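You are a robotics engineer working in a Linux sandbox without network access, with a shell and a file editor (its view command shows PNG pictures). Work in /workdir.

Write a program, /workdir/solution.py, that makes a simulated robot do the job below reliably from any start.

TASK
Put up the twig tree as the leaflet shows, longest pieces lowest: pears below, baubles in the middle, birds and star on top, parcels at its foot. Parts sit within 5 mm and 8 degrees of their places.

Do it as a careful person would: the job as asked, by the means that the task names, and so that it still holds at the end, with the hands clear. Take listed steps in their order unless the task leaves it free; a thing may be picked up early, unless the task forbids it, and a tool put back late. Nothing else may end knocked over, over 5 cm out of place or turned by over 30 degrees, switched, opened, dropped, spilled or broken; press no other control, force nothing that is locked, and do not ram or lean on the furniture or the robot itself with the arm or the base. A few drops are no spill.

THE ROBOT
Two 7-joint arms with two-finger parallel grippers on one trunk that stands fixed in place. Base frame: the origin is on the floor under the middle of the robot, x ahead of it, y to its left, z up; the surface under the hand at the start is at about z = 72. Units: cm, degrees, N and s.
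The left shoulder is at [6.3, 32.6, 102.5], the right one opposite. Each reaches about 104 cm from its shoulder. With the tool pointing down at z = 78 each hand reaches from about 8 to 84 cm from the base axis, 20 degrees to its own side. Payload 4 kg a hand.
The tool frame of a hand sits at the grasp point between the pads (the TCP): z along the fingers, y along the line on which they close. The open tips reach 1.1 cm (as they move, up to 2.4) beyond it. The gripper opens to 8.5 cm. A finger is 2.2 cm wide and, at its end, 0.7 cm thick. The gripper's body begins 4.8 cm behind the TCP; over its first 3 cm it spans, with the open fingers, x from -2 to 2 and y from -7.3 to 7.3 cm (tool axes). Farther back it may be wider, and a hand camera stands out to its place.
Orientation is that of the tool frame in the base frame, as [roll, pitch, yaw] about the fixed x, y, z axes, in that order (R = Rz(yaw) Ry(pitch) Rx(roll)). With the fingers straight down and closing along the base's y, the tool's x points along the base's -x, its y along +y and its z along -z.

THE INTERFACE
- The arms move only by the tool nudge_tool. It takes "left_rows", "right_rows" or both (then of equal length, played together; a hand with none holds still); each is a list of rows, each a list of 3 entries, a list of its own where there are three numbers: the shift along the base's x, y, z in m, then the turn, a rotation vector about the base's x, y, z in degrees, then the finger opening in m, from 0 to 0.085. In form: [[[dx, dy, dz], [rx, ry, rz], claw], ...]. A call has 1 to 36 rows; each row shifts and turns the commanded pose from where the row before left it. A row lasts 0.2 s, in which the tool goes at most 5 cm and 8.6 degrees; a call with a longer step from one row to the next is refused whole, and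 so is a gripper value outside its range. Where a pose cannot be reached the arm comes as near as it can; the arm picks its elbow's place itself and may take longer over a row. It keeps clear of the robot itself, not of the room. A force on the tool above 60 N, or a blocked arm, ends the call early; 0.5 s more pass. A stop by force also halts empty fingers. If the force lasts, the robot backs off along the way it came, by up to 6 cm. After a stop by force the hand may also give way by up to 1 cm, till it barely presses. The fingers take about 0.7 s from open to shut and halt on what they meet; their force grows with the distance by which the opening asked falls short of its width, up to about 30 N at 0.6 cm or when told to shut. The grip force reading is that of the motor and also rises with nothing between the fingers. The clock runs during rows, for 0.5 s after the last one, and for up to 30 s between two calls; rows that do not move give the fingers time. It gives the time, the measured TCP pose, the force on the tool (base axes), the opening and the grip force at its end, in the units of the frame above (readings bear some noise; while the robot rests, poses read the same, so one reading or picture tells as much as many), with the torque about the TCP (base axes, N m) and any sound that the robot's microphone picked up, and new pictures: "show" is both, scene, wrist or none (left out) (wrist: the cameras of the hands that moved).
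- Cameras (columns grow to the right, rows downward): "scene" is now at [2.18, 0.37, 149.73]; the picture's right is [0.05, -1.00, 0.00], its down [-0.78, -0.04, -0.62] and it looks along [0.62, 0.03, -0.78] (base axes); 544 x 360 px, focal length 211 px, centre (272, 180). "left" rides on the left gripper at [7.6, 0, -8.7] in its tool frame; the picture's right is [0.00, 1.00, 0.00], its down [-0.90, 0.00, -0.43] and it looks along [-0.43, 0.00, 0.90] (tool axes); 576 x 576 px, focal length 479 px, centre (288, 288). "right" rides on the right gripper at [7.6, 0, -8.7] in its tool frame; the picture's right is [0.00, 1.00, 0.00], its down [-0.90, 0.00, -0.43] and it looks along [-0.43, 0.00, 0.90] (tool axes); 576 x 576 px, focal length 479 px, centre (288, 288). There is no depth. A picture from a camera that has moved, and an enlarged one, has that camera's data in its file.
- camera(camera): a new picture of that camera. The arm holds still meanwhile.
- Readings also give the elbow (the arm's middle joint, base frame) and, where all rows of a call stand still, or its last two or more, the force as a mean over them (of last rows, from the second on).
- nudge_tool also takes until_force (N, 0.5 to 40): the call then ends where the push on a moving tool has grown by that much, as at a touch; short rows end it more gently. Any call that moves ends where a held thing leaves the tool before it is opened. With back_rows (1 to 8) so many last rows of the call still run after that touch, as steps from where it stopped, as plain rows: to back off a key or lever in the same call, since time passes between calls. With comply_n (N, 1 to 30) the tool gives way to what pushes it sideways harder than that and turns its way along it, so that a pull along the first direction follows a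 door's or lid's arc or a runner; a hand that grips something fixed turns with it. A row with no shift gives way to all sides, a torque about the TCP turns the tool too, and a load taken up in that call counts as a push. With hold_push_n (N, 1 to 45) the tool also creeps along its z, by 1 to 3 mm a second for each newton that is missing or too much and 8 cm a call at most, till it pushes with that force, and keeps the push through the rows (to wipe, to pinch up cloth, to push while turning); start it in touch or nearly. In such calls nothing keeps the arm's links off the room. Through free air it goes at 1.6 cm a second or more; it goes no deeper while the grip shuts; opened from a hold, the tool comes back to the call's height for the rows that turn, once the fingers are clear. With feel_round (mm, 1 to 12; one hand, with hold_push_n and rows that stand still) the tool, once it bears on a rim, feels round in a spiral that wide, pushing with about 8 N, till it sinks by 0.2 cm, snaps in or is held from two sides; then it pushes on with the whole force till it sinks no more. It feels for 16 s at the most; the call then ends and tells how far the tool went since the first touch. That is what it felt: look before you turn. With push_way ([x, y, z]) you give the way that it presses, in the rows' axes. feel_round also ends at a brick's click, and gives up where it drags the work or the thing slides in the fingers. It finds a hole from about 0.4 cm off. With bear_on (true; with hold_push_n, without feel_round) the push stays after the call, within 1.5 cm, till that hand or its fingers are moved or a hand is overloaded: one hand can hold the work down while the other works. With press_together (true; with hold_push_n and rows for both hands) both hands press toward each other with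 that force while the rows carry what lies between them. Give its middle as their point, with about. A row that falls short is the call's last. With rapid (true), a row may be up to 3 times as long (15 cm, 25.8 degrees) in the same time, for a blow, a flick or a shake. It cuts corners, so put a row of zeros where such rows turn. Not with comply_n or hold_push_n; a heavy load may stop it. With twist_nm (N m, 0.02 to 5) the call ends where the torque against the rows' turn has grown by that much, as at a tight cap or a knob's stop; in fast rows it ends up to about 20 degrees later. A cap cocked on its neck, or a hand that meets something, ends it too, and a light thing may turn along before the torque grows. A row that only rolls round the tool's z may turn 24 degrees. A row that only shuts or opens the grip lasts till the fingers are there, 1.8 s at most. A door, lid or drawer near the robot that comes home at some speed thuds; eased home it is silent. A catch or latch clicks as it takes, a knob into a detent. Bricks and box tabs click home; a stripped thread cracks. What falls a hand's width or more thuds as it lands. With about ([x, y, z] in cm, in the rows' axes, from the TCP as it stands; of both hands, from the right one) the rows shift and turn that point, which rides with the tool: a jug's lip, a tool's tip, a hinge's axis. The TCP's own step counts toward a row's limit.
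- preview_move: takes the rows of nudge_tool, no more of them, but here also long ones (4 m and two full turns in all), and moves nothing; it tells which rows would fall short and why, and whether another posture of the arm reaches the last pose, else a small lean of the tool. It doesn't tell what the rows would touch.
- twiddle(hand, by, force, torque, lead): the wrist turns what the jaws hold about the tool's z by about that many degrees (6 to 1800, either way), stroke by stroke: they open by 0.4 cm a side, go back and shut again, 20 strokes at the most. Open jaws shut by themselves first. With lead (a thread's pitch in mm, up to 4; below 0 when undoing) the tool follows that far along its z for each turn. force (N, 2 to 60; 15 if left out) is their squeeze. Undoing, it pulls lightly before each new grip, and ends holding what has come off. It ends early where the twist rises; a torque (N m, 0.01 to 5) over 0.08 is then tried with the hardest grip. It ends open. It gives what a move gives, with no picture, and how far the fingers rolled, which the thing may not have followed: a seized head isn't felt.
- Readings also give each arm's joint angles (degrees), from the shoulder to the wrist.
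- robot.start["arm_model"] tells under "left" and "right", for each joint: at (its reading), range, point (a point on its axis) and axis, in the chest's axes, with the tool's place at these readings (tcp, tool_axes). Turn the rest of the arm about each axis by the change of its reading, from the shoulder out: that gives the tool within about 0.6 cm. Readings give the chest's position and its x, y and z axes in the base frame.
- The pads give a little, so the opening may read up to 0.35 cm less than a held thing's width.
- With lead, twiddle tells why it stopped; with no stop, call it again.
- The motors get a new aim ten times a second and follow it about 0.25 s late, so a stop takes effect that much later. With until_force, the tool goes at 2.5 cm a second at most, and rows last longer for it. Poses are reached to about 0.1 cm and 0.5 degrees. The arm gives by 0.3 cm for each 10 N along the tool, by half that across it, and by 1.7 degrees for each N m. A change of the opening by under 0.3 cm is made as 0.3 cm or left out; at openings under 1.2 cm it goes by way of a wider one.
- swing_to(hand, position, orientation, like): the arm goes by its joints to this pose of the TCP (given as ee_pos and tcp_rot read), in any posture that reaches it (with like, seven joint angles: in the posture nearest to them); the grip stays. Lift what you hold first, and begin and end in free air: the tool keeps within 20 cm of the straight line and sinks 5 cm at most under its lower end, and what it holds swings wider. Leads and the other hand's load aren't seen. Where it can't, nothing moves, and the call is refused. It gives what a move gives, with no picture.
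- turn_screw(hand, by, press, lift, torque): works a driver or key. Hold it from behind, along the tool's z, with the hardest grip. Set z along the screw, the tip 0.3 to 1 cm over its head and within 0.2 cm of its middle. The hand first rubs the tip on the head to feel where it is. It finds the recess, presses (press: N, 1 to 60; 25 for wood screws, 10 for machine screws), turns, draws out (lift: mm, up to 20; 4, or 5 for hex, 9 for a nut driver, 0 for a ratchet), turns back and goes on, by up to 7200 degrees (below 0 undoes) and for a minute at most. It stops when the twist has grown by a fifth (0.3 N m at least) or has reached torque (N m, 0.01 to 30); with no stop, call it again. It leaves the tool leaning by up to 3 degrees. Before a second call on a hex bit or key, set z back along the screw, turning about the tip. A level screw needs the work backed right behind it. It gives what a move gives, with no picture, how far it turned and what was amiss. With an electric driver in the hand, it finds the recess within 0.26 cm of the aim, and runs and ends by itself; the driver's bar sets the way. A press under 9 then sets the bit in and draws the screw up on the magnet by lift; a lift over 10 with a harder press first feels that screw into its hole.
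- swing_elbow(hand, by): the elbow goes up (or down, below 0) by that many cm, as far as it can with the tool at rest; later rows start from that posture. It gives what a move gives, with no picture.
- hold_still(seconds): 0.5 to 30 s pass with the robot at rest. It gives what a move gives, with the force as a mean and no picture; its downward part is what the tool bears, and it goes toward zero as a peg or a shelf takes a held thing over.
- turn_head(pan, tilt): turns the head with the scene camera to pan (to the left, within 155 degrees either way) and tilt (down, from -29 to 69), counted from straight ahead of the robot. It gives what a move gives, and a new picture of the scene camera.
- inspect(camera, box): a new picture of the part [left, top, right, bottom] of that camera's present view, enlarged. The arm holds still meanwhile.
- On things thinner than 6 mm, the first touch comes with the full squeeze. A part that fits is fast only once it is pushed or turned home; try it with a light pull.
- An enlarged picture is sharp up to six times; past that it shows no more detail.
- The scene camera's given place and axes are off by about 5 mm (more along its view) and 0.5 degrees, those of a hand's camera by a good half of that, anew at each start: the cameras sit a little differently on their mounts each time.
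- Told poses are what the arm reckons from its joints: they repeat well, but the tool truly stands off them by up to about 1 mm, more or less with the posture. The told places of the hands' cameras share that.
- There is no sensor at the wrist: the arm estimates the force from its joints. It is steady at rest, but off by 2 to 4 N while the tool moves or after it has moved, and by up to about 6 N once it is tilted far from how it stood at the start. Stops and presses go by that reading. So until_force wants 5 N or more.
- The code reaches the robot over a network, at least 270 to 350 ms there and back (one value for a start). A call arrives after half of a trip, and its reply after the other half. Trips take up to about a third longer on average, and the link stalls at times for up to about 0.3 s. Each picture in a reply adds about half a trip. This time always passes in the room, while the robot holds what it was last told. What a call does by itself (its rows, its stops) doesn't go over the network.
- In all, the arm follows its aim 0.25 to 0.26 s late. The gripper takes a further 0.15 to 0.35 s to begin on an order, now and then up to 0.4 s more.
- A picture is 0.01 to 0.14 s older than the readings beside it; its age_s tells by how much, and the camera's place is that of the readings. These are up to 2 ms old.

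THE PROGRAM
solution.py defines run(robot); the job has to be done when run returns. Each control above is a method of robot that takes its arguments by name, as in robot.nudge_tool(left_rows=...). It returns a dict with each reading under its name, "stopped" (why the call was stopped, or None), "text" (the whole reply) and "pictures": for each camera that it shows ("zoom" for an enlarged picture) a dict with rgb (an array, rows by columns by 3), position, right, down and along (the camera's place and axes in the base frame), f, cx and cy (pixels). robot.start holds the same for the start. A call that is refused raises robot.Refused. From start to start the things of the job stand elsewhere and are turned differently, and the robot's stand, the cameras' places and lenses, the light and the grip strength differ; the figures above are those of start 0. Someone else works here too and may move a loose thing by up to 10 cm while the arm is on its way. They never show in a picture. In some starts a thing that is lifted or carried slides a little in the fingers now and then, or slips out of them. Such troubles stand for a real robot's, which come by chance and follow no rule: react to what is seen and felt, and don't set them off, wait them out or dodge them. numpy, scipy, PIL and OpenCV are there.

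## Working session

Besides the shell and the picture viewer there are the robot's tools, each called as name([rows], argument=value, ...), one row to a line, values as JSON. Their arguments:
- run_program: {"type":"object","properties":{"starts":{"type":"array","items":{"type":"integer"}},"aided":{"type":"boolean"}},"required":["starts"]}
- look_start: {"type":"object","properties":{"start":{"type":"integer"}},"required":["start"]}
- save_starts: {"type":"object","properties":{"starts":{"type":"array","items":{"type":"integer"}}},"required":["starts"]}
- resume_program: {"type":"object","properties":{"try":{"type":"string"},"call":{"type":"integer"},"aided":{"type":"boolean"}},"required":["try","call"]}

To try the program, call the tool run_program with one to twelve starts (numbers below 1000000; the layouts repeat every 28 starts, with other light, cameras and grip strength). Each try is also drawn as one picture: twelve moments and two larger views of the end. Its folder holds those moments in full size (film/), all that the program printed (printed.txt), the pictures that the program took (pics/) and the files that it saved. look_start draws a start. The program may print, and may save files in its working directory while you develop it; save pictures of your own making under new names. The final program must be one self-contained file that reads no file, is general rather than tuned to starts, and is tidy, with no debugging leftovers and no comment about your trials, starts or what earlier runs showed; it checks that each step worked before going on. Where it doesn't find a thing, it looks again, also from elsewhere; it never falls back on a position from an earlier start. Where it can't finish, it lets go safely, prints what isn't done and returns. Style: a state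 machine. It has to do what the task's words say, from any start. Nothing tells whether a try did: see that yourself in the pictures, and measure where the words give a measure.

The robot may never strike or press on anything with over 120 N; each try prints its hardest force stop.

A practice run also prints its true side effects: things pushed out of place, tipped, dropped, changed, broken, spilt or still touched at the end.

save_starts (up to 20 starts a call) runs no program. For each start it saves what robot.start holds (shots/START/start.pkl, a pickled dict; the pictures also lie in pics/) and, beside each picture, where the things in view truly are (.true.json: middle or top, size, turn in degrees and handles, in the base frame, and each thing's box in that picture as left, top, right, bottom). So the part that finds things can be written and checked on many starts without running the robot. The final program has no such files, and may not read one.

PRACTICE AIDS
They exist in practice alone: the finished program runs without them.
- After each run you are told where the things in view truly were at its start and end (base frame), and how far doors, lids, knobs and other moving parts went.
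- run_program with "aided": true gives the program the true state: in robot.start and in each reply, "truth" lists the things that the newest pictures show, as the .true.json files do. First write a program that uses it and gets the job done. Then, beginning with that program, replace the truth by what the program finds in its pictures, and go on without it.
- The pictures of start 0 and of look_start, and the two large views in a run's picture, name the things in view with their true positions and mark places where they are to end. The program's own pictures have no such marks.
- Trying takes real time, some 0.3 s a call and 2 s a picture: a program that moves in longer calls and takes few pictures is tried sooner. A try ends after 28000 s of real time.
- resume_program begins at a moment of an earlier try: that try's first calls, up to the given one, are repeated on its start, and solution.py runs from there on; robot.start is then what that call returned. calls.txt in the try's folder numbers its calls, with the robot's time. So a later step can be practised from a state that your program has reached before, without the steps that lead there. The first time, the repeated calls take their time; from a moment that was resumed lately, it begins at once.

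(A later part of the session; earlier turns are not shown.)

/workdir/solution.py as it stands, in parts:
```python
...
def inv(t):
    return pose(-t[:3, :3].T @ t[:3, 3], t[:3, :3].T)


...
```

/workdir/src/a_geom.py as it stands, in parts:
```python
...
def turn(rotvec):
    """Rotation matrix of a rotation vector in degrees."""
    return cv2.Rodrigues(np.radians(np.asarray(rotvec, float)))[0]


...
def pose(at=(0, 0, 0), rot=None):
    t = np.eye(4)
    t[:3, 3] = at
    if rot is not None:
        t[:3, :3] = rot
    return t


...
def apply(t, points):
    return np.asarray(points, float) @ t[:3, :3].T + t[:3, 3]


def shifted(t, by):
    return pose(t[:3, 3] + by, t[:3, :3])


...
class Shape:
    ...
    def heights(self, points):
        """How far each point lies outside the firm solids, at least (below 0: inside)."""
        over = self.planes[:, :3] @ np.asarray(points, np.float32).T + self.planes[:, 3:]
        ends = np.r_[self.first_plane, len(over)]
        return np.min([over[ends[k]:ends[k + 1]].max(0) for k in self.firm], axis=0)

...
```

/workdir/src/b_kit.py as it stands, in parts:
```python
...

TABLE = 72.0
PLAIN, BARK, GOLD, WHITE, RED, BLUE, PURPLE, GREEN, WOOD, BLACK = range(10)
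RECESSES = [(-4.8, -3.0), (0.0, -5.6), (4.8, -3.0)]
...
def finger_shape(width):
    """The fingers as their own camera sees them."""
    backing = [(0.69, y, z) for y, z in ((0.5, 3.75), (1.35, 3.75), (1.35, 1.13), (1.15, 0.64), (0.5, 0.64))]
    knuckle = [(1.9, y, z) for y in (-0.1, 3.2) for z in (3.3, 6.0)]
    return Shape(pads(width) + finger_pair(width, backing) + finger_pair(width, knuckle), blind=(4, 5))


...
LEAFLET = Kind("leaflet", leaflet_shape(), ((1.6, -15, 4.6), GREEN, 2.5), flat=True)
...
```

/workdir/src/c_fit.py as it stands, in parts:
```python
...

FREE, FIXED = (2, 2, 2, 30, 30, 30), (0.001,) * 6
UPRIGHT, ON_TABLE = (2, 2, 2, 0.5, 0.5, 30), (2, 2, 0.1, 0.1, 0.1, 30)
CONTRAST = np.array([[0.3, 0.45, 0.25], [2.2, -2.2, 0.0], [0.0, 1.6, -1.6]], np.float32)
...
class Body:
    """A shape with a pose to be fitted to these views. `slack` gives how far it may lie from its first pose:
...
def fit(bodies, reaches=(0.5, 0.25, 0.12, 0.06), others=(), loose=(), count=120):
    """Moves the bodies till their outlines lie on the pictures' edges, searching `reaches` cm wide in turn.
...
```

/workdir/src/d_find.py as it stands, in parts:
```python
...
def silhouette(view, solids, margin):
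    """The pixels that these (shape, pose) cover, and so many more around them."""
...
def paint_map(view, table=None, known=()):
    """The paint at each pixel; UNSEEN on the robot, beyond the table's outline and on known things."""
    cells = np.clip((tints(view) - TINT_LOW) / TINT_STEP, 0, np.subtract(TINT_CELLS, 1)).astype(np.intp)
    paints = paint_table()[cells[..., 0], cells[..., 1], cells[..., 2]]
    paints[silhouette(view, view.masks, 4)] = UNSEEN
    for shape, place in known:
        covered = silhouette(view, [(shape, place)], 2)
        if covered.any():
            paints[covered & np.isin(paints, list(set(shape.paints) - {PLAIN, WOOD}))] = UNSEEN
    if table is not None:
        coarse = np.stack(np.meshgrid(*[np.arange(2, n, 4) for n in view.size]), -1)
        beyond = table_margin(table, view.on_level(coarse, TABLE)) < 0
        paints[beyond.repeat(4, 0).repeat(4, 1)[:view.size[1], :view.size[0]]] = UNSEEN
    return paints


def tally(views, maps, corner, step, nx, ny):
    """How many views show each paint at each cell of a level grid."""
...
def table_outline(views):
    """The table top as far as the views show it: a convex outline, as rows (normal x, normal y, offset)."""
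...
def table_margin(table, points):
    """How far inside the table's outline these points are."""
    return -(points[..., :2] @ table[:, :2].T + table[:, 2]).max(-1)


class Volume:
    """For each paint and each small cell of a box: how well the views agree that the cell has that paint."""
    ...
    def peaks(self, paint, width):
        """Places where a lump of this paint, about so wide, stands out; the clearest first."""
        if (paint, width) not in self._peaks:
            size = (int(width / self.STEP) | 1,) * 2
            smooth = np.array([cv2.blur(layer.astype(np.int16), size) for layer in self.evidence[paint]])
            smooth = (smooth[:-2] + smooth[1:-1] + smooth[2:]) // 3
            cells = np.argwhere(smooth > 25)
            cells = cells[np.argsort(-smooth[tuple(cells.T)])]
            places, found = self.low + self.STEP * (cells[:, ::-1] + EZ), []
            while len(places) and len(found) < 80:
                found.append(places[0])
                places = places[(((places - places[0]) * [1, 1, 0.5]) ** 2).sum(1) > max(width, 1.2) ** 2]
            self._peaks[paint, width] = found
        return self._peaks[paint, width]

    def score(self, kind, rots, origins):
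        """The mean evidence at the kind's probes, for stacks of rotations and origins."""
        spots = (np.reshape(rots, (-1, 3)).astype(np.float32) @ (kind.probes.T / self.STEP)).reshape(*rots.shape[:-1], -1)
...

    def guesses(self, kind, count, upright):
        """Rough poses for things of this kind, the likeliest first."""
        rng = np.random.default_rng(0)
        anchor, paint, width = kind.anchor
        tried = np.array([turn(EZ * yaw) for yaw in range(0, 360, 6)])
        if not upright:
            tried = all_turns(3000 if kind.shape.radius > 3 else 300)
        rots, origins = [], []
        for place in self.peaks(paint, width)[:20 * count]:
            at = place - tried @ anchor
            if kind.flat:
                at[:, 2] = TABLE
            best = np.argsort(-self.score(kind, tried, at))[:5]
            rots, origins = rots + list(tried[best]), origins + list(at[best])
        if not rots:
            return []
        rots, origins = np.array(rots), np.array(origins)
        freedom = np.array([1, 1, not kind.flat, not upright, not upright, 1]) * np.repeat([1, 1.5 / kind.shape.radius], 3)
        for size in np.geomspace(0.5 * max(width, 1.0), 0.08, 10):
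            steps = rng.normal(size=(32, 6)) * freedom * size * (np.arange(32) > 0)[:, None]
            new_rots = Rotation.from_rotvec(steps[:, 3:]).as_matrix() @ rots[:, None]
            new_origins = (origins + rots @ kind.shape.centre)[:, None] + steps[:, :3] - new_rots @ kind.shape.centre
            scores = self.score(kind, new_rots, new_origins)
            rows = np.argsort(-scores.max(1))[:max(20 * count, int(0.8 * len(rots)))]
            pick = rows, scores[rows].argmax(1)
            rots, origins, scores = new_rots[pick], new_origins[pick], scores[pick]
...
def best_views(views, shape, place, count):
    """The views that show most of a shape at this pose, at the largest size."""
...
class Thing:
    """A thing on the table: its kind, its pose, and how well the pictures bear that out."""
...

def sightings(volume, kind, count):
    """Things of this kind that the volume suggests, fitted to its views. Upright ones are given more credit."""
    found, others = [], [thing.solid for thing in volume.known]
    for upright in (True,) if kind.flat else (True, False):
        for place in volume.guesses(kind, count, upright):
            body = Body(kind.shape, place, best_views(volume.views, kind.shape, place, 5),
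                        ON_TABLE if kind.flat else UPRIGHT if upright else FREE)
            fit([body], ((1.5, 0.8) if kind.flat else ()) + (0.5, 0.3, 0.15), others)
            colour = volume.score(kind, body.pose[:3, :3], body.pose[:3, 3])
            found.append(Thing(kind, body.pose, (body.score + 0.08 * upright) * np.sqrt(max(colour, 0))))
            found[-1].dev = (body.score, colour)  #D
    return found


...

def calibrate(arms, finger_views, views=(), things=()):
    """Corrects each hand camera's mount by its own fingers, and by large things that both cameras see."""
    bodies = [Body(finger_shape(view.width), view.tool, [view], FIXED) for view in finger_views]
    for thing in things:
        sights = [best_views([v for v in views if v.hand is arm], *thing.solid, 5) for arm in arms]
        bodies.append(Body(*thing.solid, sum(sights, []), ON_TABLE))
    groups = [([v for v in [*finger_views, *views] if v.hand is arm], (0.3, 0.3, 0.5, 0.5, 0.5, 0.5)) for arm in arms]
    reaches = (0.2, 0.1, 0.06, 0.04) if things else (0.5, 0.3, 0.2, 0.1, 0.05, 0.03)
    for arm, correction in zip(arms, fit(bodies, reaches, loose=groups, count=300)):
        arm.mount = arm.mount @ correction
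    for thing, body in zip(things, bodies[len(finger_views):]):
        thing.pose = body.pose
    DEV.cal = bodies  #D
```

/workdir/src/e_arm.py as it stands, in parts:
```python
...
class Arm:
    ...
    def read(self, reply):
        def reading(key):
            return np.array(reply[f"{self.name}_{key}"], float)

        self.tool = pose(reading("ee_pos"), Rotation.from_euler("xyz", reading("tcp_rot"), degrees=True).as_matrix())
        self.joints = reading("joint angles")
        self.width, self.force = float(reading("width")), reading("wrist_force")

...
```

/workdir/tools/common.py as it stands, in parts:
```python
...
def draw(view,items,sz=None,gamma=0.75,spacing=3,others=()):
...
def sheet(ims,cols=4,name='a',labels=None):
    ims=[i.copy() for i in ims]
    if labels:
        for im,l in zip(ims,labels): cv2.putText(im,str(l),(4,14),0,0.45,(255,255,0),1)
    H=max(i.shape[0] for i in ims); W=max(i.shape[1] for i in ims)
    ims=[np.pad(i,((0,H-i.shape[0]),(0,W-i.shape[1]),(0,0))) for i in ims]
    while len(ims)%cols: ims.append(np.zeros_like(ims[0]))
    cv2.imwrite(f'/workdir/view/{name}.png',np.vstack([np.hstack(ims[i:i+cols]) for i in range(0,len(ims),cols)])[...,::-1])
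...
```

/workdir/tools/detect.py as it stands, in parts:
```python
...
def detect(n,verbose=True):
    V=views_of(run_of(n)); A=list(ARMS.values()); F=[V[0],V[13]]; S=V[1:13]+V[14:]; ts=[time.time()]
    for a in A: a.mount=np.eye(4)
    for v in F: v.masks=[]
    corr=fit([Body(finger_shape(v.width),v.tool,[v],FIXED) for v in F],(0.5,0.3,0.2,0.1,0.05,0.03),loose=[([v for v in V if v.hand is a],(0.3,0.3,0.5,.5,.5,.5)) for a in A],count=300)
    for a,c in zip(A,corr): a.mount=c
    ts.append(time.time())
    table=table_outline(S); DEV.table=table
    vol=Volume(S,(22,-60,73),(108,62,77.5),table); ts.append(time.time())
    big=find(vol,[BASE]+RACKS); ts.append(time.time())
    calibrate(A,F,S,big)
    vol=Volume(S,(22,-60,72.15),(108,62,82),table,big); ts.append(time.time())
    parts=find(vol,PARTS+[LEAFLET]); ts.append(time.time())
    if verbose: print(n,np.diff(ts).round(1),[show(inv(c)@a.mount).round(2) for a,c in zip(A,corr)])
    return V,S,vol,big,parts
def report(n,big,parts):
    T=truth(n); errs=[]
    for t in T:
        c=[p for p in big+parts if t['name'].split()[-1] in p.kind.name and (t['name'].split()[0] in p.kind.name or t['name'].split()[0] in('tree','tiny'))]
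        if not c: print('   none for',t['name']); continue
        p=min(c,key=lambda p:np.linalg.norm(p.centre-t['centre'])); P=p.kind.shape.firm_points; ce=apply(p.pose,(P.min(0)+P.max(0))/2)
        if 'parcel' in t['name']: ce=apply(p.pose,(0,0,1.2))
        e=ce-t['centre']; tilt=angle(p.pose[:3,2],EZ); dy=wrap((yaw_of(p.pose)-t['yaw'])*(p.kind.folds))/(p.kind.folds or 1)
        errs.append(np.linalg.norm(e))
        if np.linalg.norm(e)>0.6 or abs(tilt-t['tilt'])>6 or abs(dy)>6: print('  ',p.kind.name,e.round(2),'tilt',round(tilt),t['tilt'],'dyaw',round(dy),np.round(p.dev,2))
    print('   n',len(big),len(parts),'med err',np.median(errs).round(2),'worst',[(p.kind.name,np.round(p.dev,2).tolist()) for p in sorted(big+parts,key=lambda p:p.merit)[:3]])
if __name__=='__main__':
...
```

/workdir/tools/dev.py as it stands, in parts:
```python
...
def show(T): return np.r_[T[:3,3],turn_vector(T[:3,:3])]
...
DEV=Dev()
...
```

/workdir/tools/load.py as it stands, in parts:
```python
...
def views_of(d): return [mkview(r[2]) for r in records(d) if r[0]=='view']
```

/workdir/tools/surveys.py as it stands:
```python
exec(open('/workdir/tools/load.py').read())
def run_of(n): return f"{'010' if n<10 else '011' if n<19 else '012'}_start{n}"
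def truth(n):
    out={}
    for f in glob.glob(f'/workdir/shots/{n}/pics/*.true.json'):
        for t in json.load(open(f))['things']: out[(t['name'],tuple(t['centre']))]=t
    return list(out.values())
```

View /workdir/view/a.png

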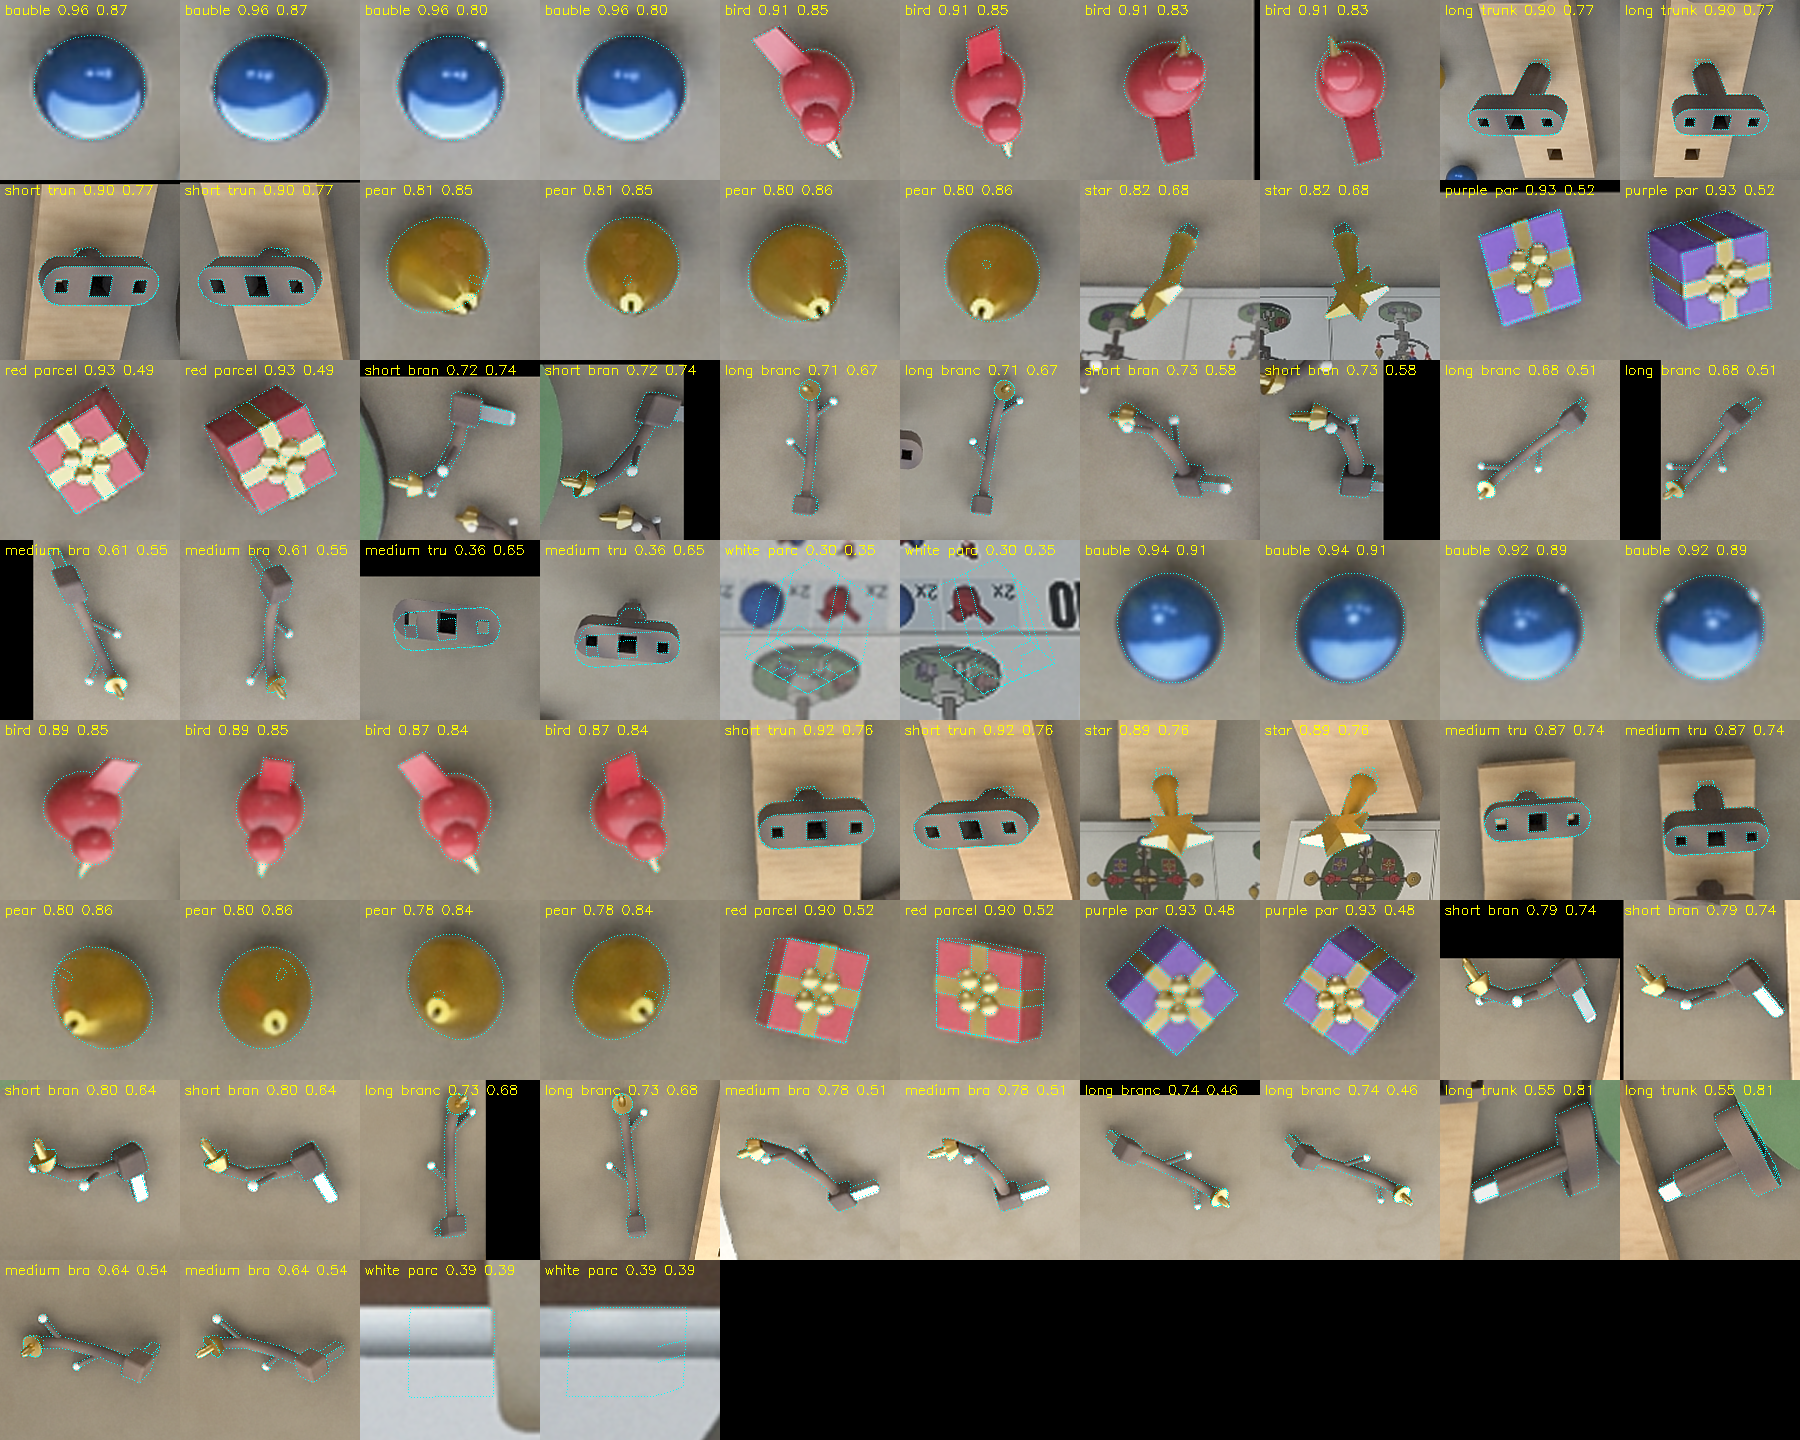

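```bash
cd /workdir && python3 - <<'E'
s=open('src/d_find.py').read()
s=s.replace("list(set(shape.paints) - {PLAIN, WOOD})","list({WHITE, *shape.paints} - {PLAIN, WOOD})")
s=s.replace('''                places = places[(((places - places[0]) * [1, 1, 0.5]) ** 2).sum(1) > max(width, 1.2) ** 2]
            self._peaks[paint, width] = found
''','''                places = places[(((places - places[0]) * [1, 1, 0.5]) ** 2).sum(1) > max(width, 1.2) ** 2]
            found = np.reshape(found, (-1, 3))
            for shape, place in (thing.solid for thing in self.known):
                found = found[shape.heights(apply(inv(place), found)) > 0.2]
            self._peaks[paint, width] = found
''').replace("len(found) < 80","len(found) < 150")
s=s.replace('''    def guesses(self, kind, count, upright):
        """Rough poses for things of this kind, the likeliest first."""
        rng = np.random.default_rng(0)
        anchor, paint, width = kind.anchor
''','''    def guesses(self, kind, count, level=None):
        """Rough poses for things of this kind, the likeliest first; upright ones if a level is given."""
        rng, upright = np.random.default_rng(0), level is not None
        anchor, paint, width = kind.anchor
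''')
s=s.replace('''            if kind.flat:
                at[:, 2] = TABLE
''','''            if upright:
                at[:, 2] = level
''').replace("np.array([1, 1, not kind.flat, not upright, not upright, 1])","np.array([1, 1, 0, 0, 0, 1] if upright else [1] * 6)")
a=s.index('def sightings'); b=s.index('def calibrate')
s=s[:a]+'''def sighting(volume, kind, place, upright, reaches):
    """A thing fitted to the volume's views from this pose on. An upright one is given more credit."""
    body = Body(kind.shape, place, best_views(volume.views, kind.shape, place, 5), UPRIGHT if upright else FREE)
    fit([body], reaches, [thing.solid for thing in volume.known])
    colour = volume.score(kind, body.pose[:3, :3], body.pose[:3, 3])
    thing = Thing(kind, body.pose, (body.score + 0.08 * upright) * np.sqrt(max(colour, 0)))
    thing.upright = upright
    thing.dev = (body.score, colour)  #D
    return thing


def jolted(kind, place, upright, rng):
    """The pose, moved and turned a little at random about the thing's middle."""
    step = rng.normal(size=6) * ([1, 1, 0, 0, 0, 1] if upright else 1) * np.repeat([0.25, 12], 3)
    centre = apply(place, kind.shape.centre)
    return pose(centre + step[:3], turn(step[3:])) @ shifted(place, -centre)


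def find(volume, wanted):
    """Things of the wanted kinds (a kind may be listed twice), the best founded first; some may be missing."""
    def chosen():
        missing, found = list(wanted), []
        for thing in sorted(seen, key=lambda thing: -thing.merit):
            if thing.kind in missing and thing.merit > 0.2 and not any(map(thing.overlaps, volume.known + found)):
                missing.remove(thing.kind)
                found.append(thing)
        return found

    seen, rng = [], np.random.default_rng(0)
    for kind in dict.fromkeys(wanted):
        standing = TABLE - kind.shape.points[:, 2].min()
        reaches = (1.5, 0.8, 0.4, 0.2) if kind.flat else (0.5, 0.3, 0.15)
        for level in (standing,) if kind.flat else (standing, RACK_TOP, None):
            count = wanted.count(kind) + 2 if level else 4 * wanted.count(kind) + 2
            seen += [sighting(volume, kind, place, bool(level), reaches) for place in volume.guesses(kind, count, level)]
    for thing in chosen():
        for _ in range(0 if thing.merit > 0.7 else 3 if thing.merit > 0.5 else 8):
            place = jolted(thing.kind, thing.pose, thing.upright, rng)
            seen.append(sighting(volume, thing.kind, place, thing.upright, (0.8, 0.5, 0.3, 0.15)))
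            thing = max(thing, seen[-1], key=lambda thing: thing.merit)
    DEV.seen = seen  #D
    return chosen()


'''+s[b:]
s=s.replace("ON_TABLE","UPRIGHT")
open('src/d_find.py','w').write(s)
s=open('src/c_fit.py').read()
s=s.replace("FREE, FIXED = (2, 2, 2, 30, 30, 30), (0.001,) * 6\nUPRIGHT, ON_TABLE = (2, 2, 2, 0.5, 0.5, 30), (2, 2, 0.1, 0.1, 0.1, 30)","FREE, UPRIGHT, FIXED = (2, 2, 2, 30, 30, 30), (2, 2, 0.1, 0.3, 0.3, 30), (0.001,) * 6")
open('src/c_fit.py','w').write(s)
s=open('src/b_kit.py').read()
s=s.replace("TABLE = 72.0\n","TABLE, RACK_TOP = 72.0, 74.2\n"); open('src/b_kit.py','w').write(s)
s=open('tools/detect.py').read()
s=s.replace('''    vol=Volume(S,(22,-60,72.15),(108,62,82),table,big)''','''    big+=find(Volume(S,(50,-45,73),(108,50,80),table,big),[LEAFLET])
    vol=Volume(S,(22,-60,72.15),(108,62,82),table,big)''').replace("PARTS+[LEAFLET])","PARTS)")
s=s.replace("print('   n',","print('  ',[show(t.pose)[[0,1,5]].round(1).tolist() for t in big if t.kind is LEAFLET],'n',")
open('tools/detect.py','w').write(s)
E
(python3 tools/detect.py $(seq 0 2 27) > /tmp/a.txt 2>&1 & python3 tools/detect.py $(seq 1 2 27) > /tmp/b.txt 2>&1; wait); cat /tmp/a.txt /tmp/b.txt | sed 's/\[array.*//' | cut -c1-170
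```

```text
numpy/_core/fromnumeric.py:3860: RuntimeWarning: Mean of empty slice.
  return _methods._mean(a, axis=axis, dtype=dtype,
numpy/_core/_methods.py:144: RuntimeWarning: invalid value encountered in s
  ret = ret.dtype.type(ret / rcount)
0 [0.  1.3 0.7 2.2 9.3] 
   red parcel [ 5.04  6.31 -0.1 ] tilt 0 0 dyaw 41 [0.89 0.49]
   pear [-0.08  0.   -0.17] tilt 9 0 dyaw 0 [0.79 0.84]
   pear [-0.43  0.12 -0.3 ] tilt 35 0 dyaw 0 [0.78 0.86]
   [] n 2 19 med err 0.19 worst [('white parcel', [0.49, 0.31]), ('long branch', [0.66, 0.47]), ('medium branch', [0.64, 0.54])]
2 [0.  1.1 0.6 2.2 5. ] 
   white parcel [47.06  8.62  0.17] tilt 65 0 dyaw -9 [0.46 0.43]
   white parcel [57.86  7.92  0.17] tilt 65 0 dyaw 43 [0.46 0.43]
   white parcel [41.46  4.32  0.17] tilt 65 0 dyaw 12 [0.46 0.43]
   long trunk piece [ 0.44 -0.02  0.28] tilt 6 0 dyaw 10 [0.96 0.76]
   none for tree pear
   none for tree pear
   medium trunk piece [ 0.69 -0.29 -0.6 ] tilt 0 0 dyaw 6 [0.59 0.61]
   medium branch [-22.73   8.5    0.32] tilt 90 43 dyaw 3 [0.8  0.71]
   bauble [13.79 30.16  5.94] tilt 69 0 dyaw 0 [0.42 0.58]
   bauble [ 0.29 33.36  5.94] tilt 69 0 dyaw 0 [0.42 0.58]
   none for short trunk piece
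   short branch [-0.04 -0.1   0.62] tilt 63 90 dyaw -9 [0.54 0.49]
   [] n 2 11 med err 0.96 worst [('bird', [0.53, 0.28]), ('white parcel', [0.46, 0.43]), ('bauble', [0.42, 0.58])]
4 [ 0.   1.   1.   4.1 14.2] 
   red parcel [0.05 0.11 0.02] tilt 180 0 dyaw -1 [0.9  0.35]
   long branch [-23.73 -33.79  -0.18] tilt 26 26 dyaw -61 [0.69 0.58]
   pear [-0.25  0.15 -0.07] tilt 19 0 dyaw 0 [0.82 0.85]
   medium branch [ 0.01 -0.09  0.36] tilt 97 90 dyaw -1 [0.76 0.44]
   none for short branch
   [[85.2, 0.2, -0.2]] n 3 16 med err 0.14 worst [('star', [0.65, 0.32]), ('leaflet', [0.65, 0.3]), ('white parcel', [0.83, 0.2])]
6 [ 0.1  2.1  0.9  3.5 15.2] 
   long branch [-38.51 -42.34  -0.11] tilt 26 26 dyaw -87 [0.77 0.61]
   none for medium branch
   none for medium branch
   none for short branch
   [] n 1 15 med err 0.12 worst [('long branch', [0.34, 0.46]), ('white parcel', [0.88, 0.45]), ('long branch', [0.77, 0.61])]
8 [0.  1.8 0.2 3.7 5.5] 
   none for tree base
   none for tiny parcel
   none for tiny parcel
   none for tiny parcel
   none for long trunk piece
   none for long branch
   none for tree pear
   none for long branch
   none for tree pear
   none for medium trunk piece
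   none for medium branch
   none for tree bauble
   none for medium branch
   none for tree bauble
   none for short trunk piece
   none for short branch
   [] n 0 0 med err nan worst []
10 [ 0.   3.5  1.6  6.  20.3] 
   red parcel [ 4.91 -0.59 -0.08] tilt 0 0 dyaw -41 [0.9  0.55]
   pear [-0.12 -0.01 -0.11] tilt 14 0 dyaw 0 [0.8  0.85]
   [] n 2 19 med err 0.2 worst [('white parcel', [0.44, 0.46]), ('long branch', [0.61, 0.66]), ('medium branch', [0.64, 0.62])]
12 [ 0.1  2.1  1.9  4.8 18.5] 
   red parcel [-10.27  16.81  -0.09] tilt 0 0 dyaw 28 [0.92 0.49]
   pear [-0.06 -0.04 -0.15] tilt 11 0 dyaw 0 [0.82 0.84]
   medium branch [-37.34 -24.09   0.35] tilt 93 42 dyaw -110 [0.59 0.62]
   [] n 2 17 med err 0.17 worst [('medium branch', [0.59, 0.62]), ('long branch', [0.69, 0.5]), ('short branch', [0.64, 0.67])]
14 [ 0.1  1.7  1.1  3.7 13.2] 
   purple parcel [19.21 -5.66  0.05] tilt 0 0 dyaw 32 [0.88 0.53]
   long branch [10.65 -0.7  -0.15] tilt 27 26 dyaw 124 [0.63 0.6 ]
   [] n 2 17 med err 0.1 worst [('long branch', [0.63, 0.6]), ('base', [0.68, 0.46]), ('short branch', [0.63, 0.71])]
16 [ 0.   3.   1.4  4.4 20.2] 
   red parcel [10.86 -1.58 -0.11] tilt 0 0 dyaw 35 [0.91 0.57]
   long branch [-0.02  0.17 -0.03] tilt 141 123 dyaw -5 [0.55 0.54]
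   [] n 2 18 med err 0.24 worst [('long branch', [0.55, 0.54]), ('long branch', [0.68, 0.58]), ('base', [0.78, 0.38])]
18 [0.1 2.4 1.3 4.4 8.7] 
   none for tiny parcel
   none for tiny parcel
   none for tiny parcel
   none for long trunk piece
   none for tree pear
   none for tree pear
   none for medium trunk piece
   bauble [ 9.68 23.25  6.13] tilt 116 0 dyaw 0 [0.56 0.31]
   medium branch [34.33 18.61  0.33] tilt 90 43 dyaw -6 [0.82 0.58]
   bauble [20.78 23.05  6.13] tilt 116 0 dyaw 0 [0.56 0.31]
   none for short trunk piece
   [] n 2 8 med err 0.2 worst [('bauble', [0.39, 0.19]), ('bird', [0.39, 0.32]), ('bauble', [0.56, 0.31])]
20 [ 0.1  2.5  1.2  4.5 11.4] 
   red parcel [-16.82  -0.3   -0.  ] tilt 0 0 dyaw -21 [0.93 0.64]
   long branch [-13.39 -15.39   0.19] tilt 91 26 dyaw 112 [0.79 0.65]
   pear [-0.31 -0.13 -0.07] tilt 21 0 dyaw 0 [0.79 0.83]
   none for short branch
   [] n 2 16 med err 0.09 worst [('white parcel', [0.43, 0.37]), ('medium branch', [0.67, 0.58]), ('medium branch', [0.68, 0.66])]
22 [ 0.1  2.2  0.8  3.8 13.6] 
   none for long branch
   none for long branch
   pear [-0.15  0.02 -0.14] tilt 15 0 dyaw 0 [0.82 0.82]
   none for medium branch
   [] n 2 14 med err 0.19 worst [('short branch', [0.77, 0.56]), ('trunk holder', [0.69, 0.64]), ('white parcel', [0.9, 0.43])]
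24 [ 0.1  2.4  2.   4.2 20. ] 
   purple parcel [ 5.79  4.51 -0.14] tilt 1 0 dyaw -38 [0.8  0.39]
   pear [-0.24 -0.1  -0.19] tilt 21 0 dyaw 0 [0.75 0.86]
   long branch [ 34.31 -10.5   -0.03] tilt 27 26 dyaw 178 [0.74 0.65]
   pear [-0.33 -0.04 -0.1 ] tilt 19 0 dyaw 0 [0.83 0.83]
   [] n 2 17 med err 0.14 worst [('purple parcel', [0.8, 0.39]), ('base', [0.66, 0.56]), ('short branch', [0.78, 0.54])]
26 [ 0.1  2.4  1.7  5.1 11.1] 
   red parcel [-6.64  2.27 -0.1 ] tilt 0 0 dyaw 29 [0.83 0.71]
   none for long trunk piece
   pear [-0.34  0.3  -0.44] tilt 41 0 dyaw 0 [0.76 0.8 ]
   none for medium trunk piece
   short trunk piece [-16.81   8.     0.58] tilt 0 0 dyaw -34 [0.65 0.69]
   [[69.1, -23.2, 89.9]] n 3 16 med err 0.2 worst [('leaflet', [0.34, 0.26]), ('white parcel', [0.3, 0.41]), ('medium branch', [0.62, 0.58])]
numpy/_core/fromnumeric.py:3860: RuntimeWarning: Mean of empty slice.
  return _methods._mean(a, axis=axis, dtype=dtype,
numpy/_core/_methods.py:144: RuntimeWarning: invalid value encountered in s
  ret = ret.dtype.type(ret / rcount)
1 [0.  1.3 0.3 2.  8. ] 
   purple parcel [ 0.09  0.11 -0.05] tilt 179 0 dyaw 0 [0.93 0.37]
   none for long branch
   none for long branch
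   pear [-0.5   0.03 -0.26] tilt 41 0 dyaw 0 [0.78 0.71]
   none for medium trunk piece
   none for medium branch
   none for medium branch
   short branch [ 3.74 -9.39  0.51] tilt 81 90 dyaw 131 [0.68 0.42]
   [] n 2 13 med err 0.2 worst [('short branch', [0.68, 0.42]), ('white parcel', [0.89, 0.22]), ('purple parcel', [0.93, 0.37])]
3 [0.  1.1 0.1 1.8 3. ] 
   none for tree base
   none for tiny parcel
   none for tiny parcel
   none for tiny parcel
   none for long trunk piece
   none for long branch
   none for tree pear
   none for long branch
   none for tree pear
   none for medium trunk piece
   none for medium branch
   none for medium branch
   none for tree bauble
   none for short trunk piece
   none for short branch
   none for tree bird
   [] n 0 0 med err nan worst []
5 [ 0.   1.6  1.2  2.3 13.4] 
   base [-0.51 -0.13 -0.73] tilt 0 0 dyaw 1 [0.63 0.21]
   none for long branch
   pear [-0.72  0.21 -0.23] tilt 39 0 dyaw 0 [0.7  0.79]
   none for long branch
   pear [-0.75  0.14 -0.4 ] tilt 44 0 dyaw 0 [0.76 0.85]
   medium branch [ 22.6  -18.56   2.15] tilt 0 43 dyaw 96 [0.22 0.54]
   medium branch [ -3.7  -34.96   2.05] tilt 0 33 dyaw 4 [0.22 0.54]
   none for short branch
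   [] n 2 14 med err 0.24 worst [('medium branch', [0.22, 0.54]), ('base', [0.63, 0.21]), ('white parcel', [0.85, 0.38])]
7 [ 0.1  2.   1.5  4.4 17.2] 
   purple parcel [-1.08 11.87 -0.05] tilt 0 0 dyaw 6 [0.93 0.47]
   pear [-0.19  0.03  0.04] tilt 19 0 dyaw 0 [0.81 0.85]
   pear [-0.43  0.09 -0.21] tilt 42 0 dyaw 0 [0.76 0.85]
   medium branch [-28.72   5.85  -0.43] tilt 43 90 dyaw 66 [0.61 0.56]
   bauble [ 0.08  0.13 -0.19] tilt 123 0 dyaw 0 [0.96 0.87]
   [] n 3 18 med err 0.11 worst [('white parcel', [0.42, 0.36]), ('medium branch', [0.61, 0.56]), ('long branch', [0.69, 0.52])]
9 [0.  2.  0.8 3.5 9.4] 
   none for tiny parcel
   none for tiny parcel
   none for tiny parcel
   pear [23.   16.26 -0.01] tilt 0 0 dyaw 0 [0.31 0.35]
   pear [11.1  17.96 -0.01] tilt 0 0 dyaw 0 [0.31 0.35]
   none for medium branch
   bauble [12.   26.86  5.85] tilt 119 0 dyaw 0 [0.43 0.28]
   none for medium branch
   bauble [ 0.8  37.26  5.85] tilt 119 0 dyaw 0 [0.43 0.28]
   [] n 2 11 med err 0.29 worst [('bauble', [0.43, 0.28]), ('pear', [0.31, 0.35]), ('bauble', [0.41, 0.5])]
11 [ 0.   2.2  1.2  3.7 15.3] 
   long branch [-10.29  -2.75  -0.16] tilt 26 26 dyaw 90 [0.71 0.69]
   pear [-0.3  -0.09 -0.01] tilt 20 0 dyaw 0 [0.8  0.85]
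   pear [-0.42 -0.26 -0.03] tilt 29 0 dyaw 0 [0.78 0.76]
   medium branch [21.76 20.52  0.25] tilt 56 43 dyaw -80 [0.76 0.68]
   [] n 2 17 med err 0.1 worst [('white parcel', [0.88, 0.35]), ('long branch', [0.71, 0.69]), ('short branch', [0.73, 0.65])]
13 [ 0.1  2.   1.4  4.4 19.2] 
   red parcel [14.59 -4.77 -0.08] tilt 0 0 dyaw 7 [0.93 0.56]
   [] n 2 19 med err 0.17 worst [('white parcel', [0.39, 0.4]), ('medium branch', [0.68, 0.52]), ('base', [0.7, 0.47])]
15 [ 0.1  2.3  1.2  4.  12.1] 
   none for long trunk piece
   none for long branch
   none for long branch
   pear [-0.03  0.07 -0.11] tilt 6 0 dyaw 0 [0.9  0.79]
   medium trunk piece [32.44 -6.97  1.27] tilt 0 0 dyaw -53 [0.77 0.77]
   medium branch [-26.35 -20.21  -0.22] tilt 30 90 dyaw -83 [0.37 0.44]
   medium branch [-10.85 -11.11  -1.92] tilt 30 23 dyaw 95 [0.37 0.44]
   [] n 2 14 med err 0.17 worst [('medium branch', [0.37, 0.44]), ('short branch', [0.81, 0.51]), ('white parcel', [0.87, 0.46])]
17 [0.  1.7 0.7 2.6 9.1] 
   red parcel [-11.76   9.79  -0.13] tilt 0 0 dyaw 3 [0.9  0.43]
   purple parcel [ 0.03  0.08 -0.1 ] tilt 99 0 dyaw 1 [0.78 0.46]
   pear [-0.27 -0.08 -0.13] tilt 19 0 dyaw 0 [0.84 0.81]
   pear [-0.7   0.12 -0.49] tilt 61 0 dyaw 0 [0.77 0.78]
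   [] n 2 18 med err 0.16 worst [('short branch', [0.73, 0.49]), ('medium branch', [0.74, 0.49]), ('medium branch', [0.76, 0.47])]
19 [ 0.   1.5  0.8  3.6 10.5] 
   none for tiny parcel
   none for tiny parcel
   none for tiny parcel
   none for long trunk piece
   none for tree pear
   long branch [ -4.13 -19.42   2.21] tilt 0 26 dyaw -174 [0.75 0.55]
   none for tree pear
   medium trunk piece [ 29.03 -10.23   0.  ] tilt 0 0 dyaw -62 [0.27 0.59]
   medium branch [-21.92 -19.1   -0.41] tilt 42 90 dyaw 71 [0.53 0.48]
   bauble [ 6.93 32.53  6.19] tilt 74 0 dyaw 0 [0.36 0.52]
   bauble [22.63 43.63  6.19] tilt 74 0 dyaw 0 [0.36 0.52]
   short trunk piece [-18.93   5.46   1.02] tilt 0 0 dyaw -59 [0.74 0.64]
   short branch [ 0.17 -0.08 -0.22] tilt 79 90 dyaw 0 [0.49 0.7 ]
   [] n 2 8 med err 19.85 worst [('medium branch', [0.3, 0.51]), ('short branch', [0.36, 0.4]), ('bauble', [0.36, 0.52])]
21 [0.1 2.5 0.2 4.3 5.7] 
   none for tree base
   none for tiny parcel
   none for tiny parcel
   none for tiny parcel
   none for long trunk piece
   none for long branch
   none for tree pear
   none for long branch
   none for tree pear
   none for medium trunk piece
   none for medium branch
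   none for tree bauble
   none for medium branch
   none for tree bauble
   none for short trunk piece
   none for short branch
   [] n 0 0 med err nan worst []
23 [ 0.1  2.6  1.6  4.5 20. ] 
   red parcel [-5.08  5.63 -0.18] tilt 0 0 dyaw 29 [0.88 0.53]
   pear [-1.04  0.55  0.79] tilt 39 115 dyaw 0 [0.76 0.81]
   pear [-0.42  0.08 -0.36] tilt 40 0 dyaw 0 [0.8  0.82]
   [] n 2 19 med err 0.22 worst [('white parcel', [0.26, 0.4]), ('medium branch', [0.52, 0.57]), ('long branch', [0.72, 0.46])]
25 [ 0.1  2.6  2.   5.2 21.5] 
   red parcel [-11.03   8.54  -0.04] tilt 0 0 dyaw -20 [0.89 0.57]
   pear [-0.53  0.06 -0.25] tilt 46 0 dyaw 0 [0.77 0.81]
   [] n 2 18 med err 0.17 worst [('long branch', [0.68, 0.58]), ('short branch', [0.64, 0.67]), ('base', [0.77, 0.43])]
27 [0.1 2.4 1.6 4.1 9.5] 
   none for tiny parcel
   none for tiny parcel
   none for tiny parcel
   none for long trunk piece
   none for tree pear
   none for tree pear
   none for medium trunk piece
   medium branch [-17.01   0.75   0.23] tilt 65 43 dyaw -22 [0.69 0.63]
   none for tree bauble
   none for tree bauble
   none for short trunk piece
   [] n 2 5 med err 0.26 worst [('short branch', [0.63, 0.51]), ('long branch', [0.74, 0.49]), ('medium branch', [0.69, 0.63])]
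```

```bash
cd /workdir && cat > /tmp/t.py <<'E'
__name__='x'; exec(open('/workdir/tools/detect.py').read())
ims=[]
for n in (8,3,2,22,0,7):
    V=views_of(run_of(n)); S=V[1:13]+V[14:]
    corner=np.array([0,-80,TABLE]); counts=tally(S,[paint_map(v) for v in S],corner,0.5,260,320)
    COL=np.array([(128,128,128),(120,60,20),(255,200,0),(255,255,255),(255,0,0),(0,0,255),(160,0,255),(0,160,0),(255,170,130),(0,0,0)],np.float32)
    im=(np.tensordot(counts,COL,(0,0))/np.maximum(counts.sum(0),1)[...,None]).astype(np.uint8)
    tb=table_outline(S); P=corner[:2]+0.5*np.stack(np.meshgrid(np.arange(260),np.arange(320)),-1); im[np.abs(table_margin(tb,P))<0.3]=(0,255,255)
    ims.append(cv2.resize(im,None,fx=1.2,fy=1.2))
sheet(ims,6)
E
python3 /tmp/t.py
```

```text
(no output)
```

View /workdir/view/a.png

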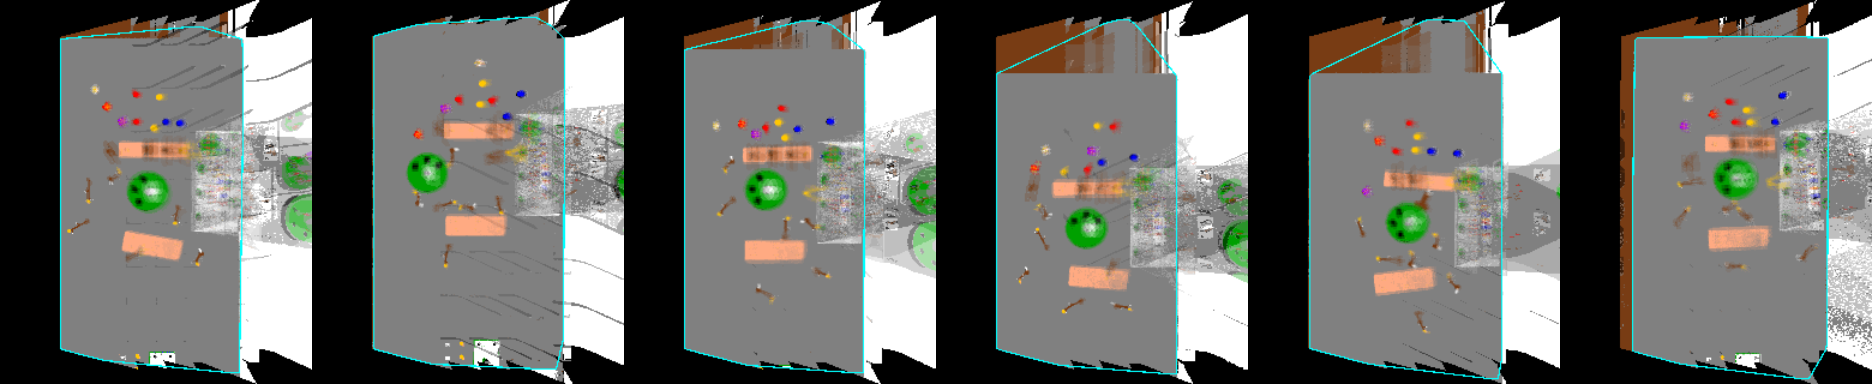

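```bash
cd /workdir && cat > /tmp/t.py <<'E'
__name__='x'; exec(open('/workdir/tools/detect.py').read())
ims=[]
for n in (8,3,2,22,0,7):
    V=views_of(run_of(n)); F=[V[0],V[13]]; A=list(ARMS.values())
    for v in F: v.masks=[]
    B=[Body(finger_shape(v.width),v.tool,[v],FIXED) for v in F]
    corr=fit(B,(0.5,0.3,0.2,0.1,0.05,0.03),loose=[([v for v in V if v.hand is a],(0.3,0.3,0.5,.5,.5,.5)) for a in A],count=300)
    print(n,[show(c).round(2) for c in corr],[round(b.score,2) for b in B],[v.width for v in F])
    ims+=[draw(v,[(finger_shape(v.width),v.tool)],300) for v in F]
sheet(ims,6)
E
python3 /tmp/t.py
```

```text
8 [array([-0.09,  0.19, -0.24, -0.12, -0.03, -0.07]), array([-0.25, -0.17, -0.33,  0.11, -0.08,  0.  ])] [0.95, 0.96] [2.94, 3.01]
3 [array([-0.05, -0.12, -0.29,  0.06, -0.03,  0.01]), array([-0.02, -0.08, -0.3 ,  0.04, -0.02,  0.04])] [0.29, 0.38] [2.96, 2.96]
2 [array([-0.03,  0.13,  0.63, -0.04, -0.07, -0.01]), array([-0.01,  0.04, -0.11, -0.01,  0.04,  0.05])] [0.95, 0.96] [2.94, 3.01]
22 [array([-0.12, -0.25, -0.45,  0.13,  0.2 ,  0.13]), array([-0.25,  0.27,  0.71, -0.11, -0.13,  0.  ])] [0.92, 0.97] [3.01, 2.94]
0 [array([ 0.14, -0.19,  0.13,  0.13, -0.1 , -0.14]), array([ 0.02, -0.21,  0.49,  0.15, -0.12, -0.13])] [0.97, 0.94] [3.02, 3.02]
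7 [array([-0.06,  0.09,  0.64,  0.02, -0.07, -0.09]), array([-0.14, -0.22, -0.02,  0.15, -0.05, -0.05])] [0.96, 0.97] [2.96, 3.0]
```

View /workdir/view/a.png

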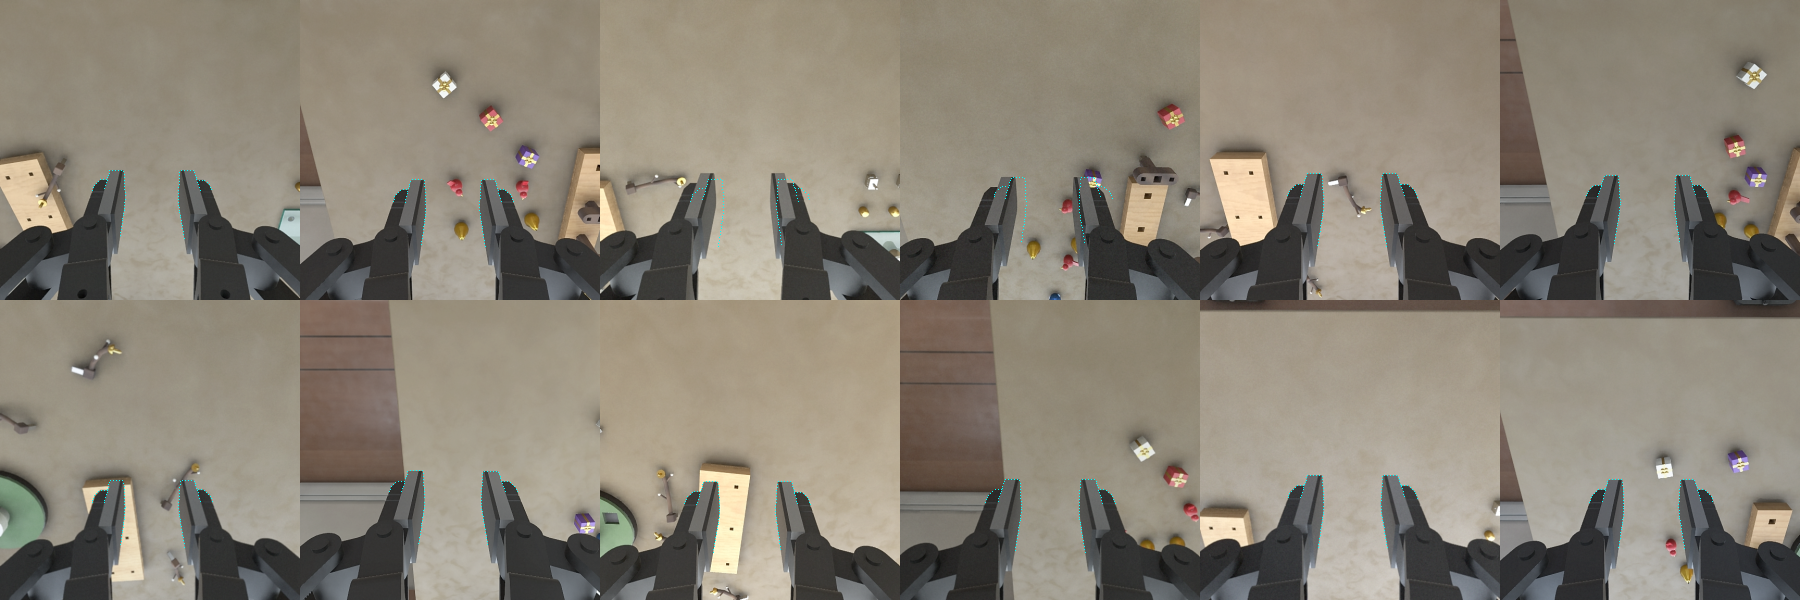

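```bash
cd /workdir && cat > /tmp/t.py <<'E'
__name__='x'; exec(open('/workdir/tools/detect.py').read())
V=views_of(run_of(8)); S=V[1:13]+V[14:]
table=table_outline(S); print(table.round(2)[:20].tolist())
print(table_margin(table,np.array([60,0,0.])))
print([(paint_map(v,table)==UNSEEN).mean().round(2) for v in S[:6]])
vol=Volume(S,(22,-60,73),(108,62,77.5),table); print(vol.evidence.max((1,2,3)),len(vol.peaks(WHITE,3.5)), vol.peaks(WHITE,3.5)[:3])
E
python3 /tmp/t.py
```

```text
[[-1.0, 0.0, 25.0], [0.0, 1.0, -75.0], [-0.1, 1.0, -65.47], [-0.09, -1.0, -61.4], [0.0, -1.0, -69.0], [1.0, -0.1, -106.37], [0.28, -0.96, -89.76], [1.0, -0.0, -101.0], [1.0, 0.01, -100.57], [-0.45, 0.89, -46.96], [-0.24, 0.97, -57.36], [-0.25, 0.97, -56.73]]
35.0
[np.float64(0.14), np.float64(0.14), np.float64(0.14), np.float64(0.13), np.float64(0.13), np.float64(0.13)]
[18 92 92 90 90 93 92 92 93 90] 19 [[60.7 -0.3 76.9]
 [88.6  0.  74.5]
 [85.6  2.4 76.9]]
```

```bash
cd /workdir && cat > /tmp/t.py <<'E'
__name__='x'; exec(open('/workdir/tools/detect.py').read())
V,S,vol,big,parts=detect(8); print(len(big),len(parts)); table=DEV.table
print([(paint_map(v,table)==UNSEEN).mean().round(2) for v in S[:6]])
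for v in S[:2]: print([(silhouette(v,[m],4)).mean().round(2) for m in v.masks], v.eye)
vol=Volume(S,(22,-60,73),(108,62,77.5),table); print(vol.evidence.max((1,2,3)),len(vol.peaks(WHITE,3.5)), vol.peaks(WHITE,3.5)[:3])
print(table_margin(table,np.array([60,0,0.])),len(table))
E
python3 /tmp/t.py 2>&1 | cut -c1-200
```

```text
8 [0.  1.4 0.1 2.  3.2] [array([-0.01,  0.  , -0.  ,  0.01,  0.02, -0.02]), array([-0.01,  0.  , -0.  ,  0.02,  0.03, -0.01])]
0 0
[np.float64(0.22), np.float64(0.21), np.float64(0.21), np.float64(0.21), np.float64(0.21), np.float64(0.21)]
[np.float64(0.22), np.float64(0.0), np.float64(0.0)] [ 28.5    45.868 108.936]
[np.float64(0.21), np.float64(0.0), np.float64(0.0)] [ 28.531  27.921 108.876]
[18 92 91 90 90 93 92 93 93 90] 18 [[60.7 -0.3 76.9]
 [63.7 -1.2 73.6]
 [87.7  0.3 75.1]]
35.5 14
```

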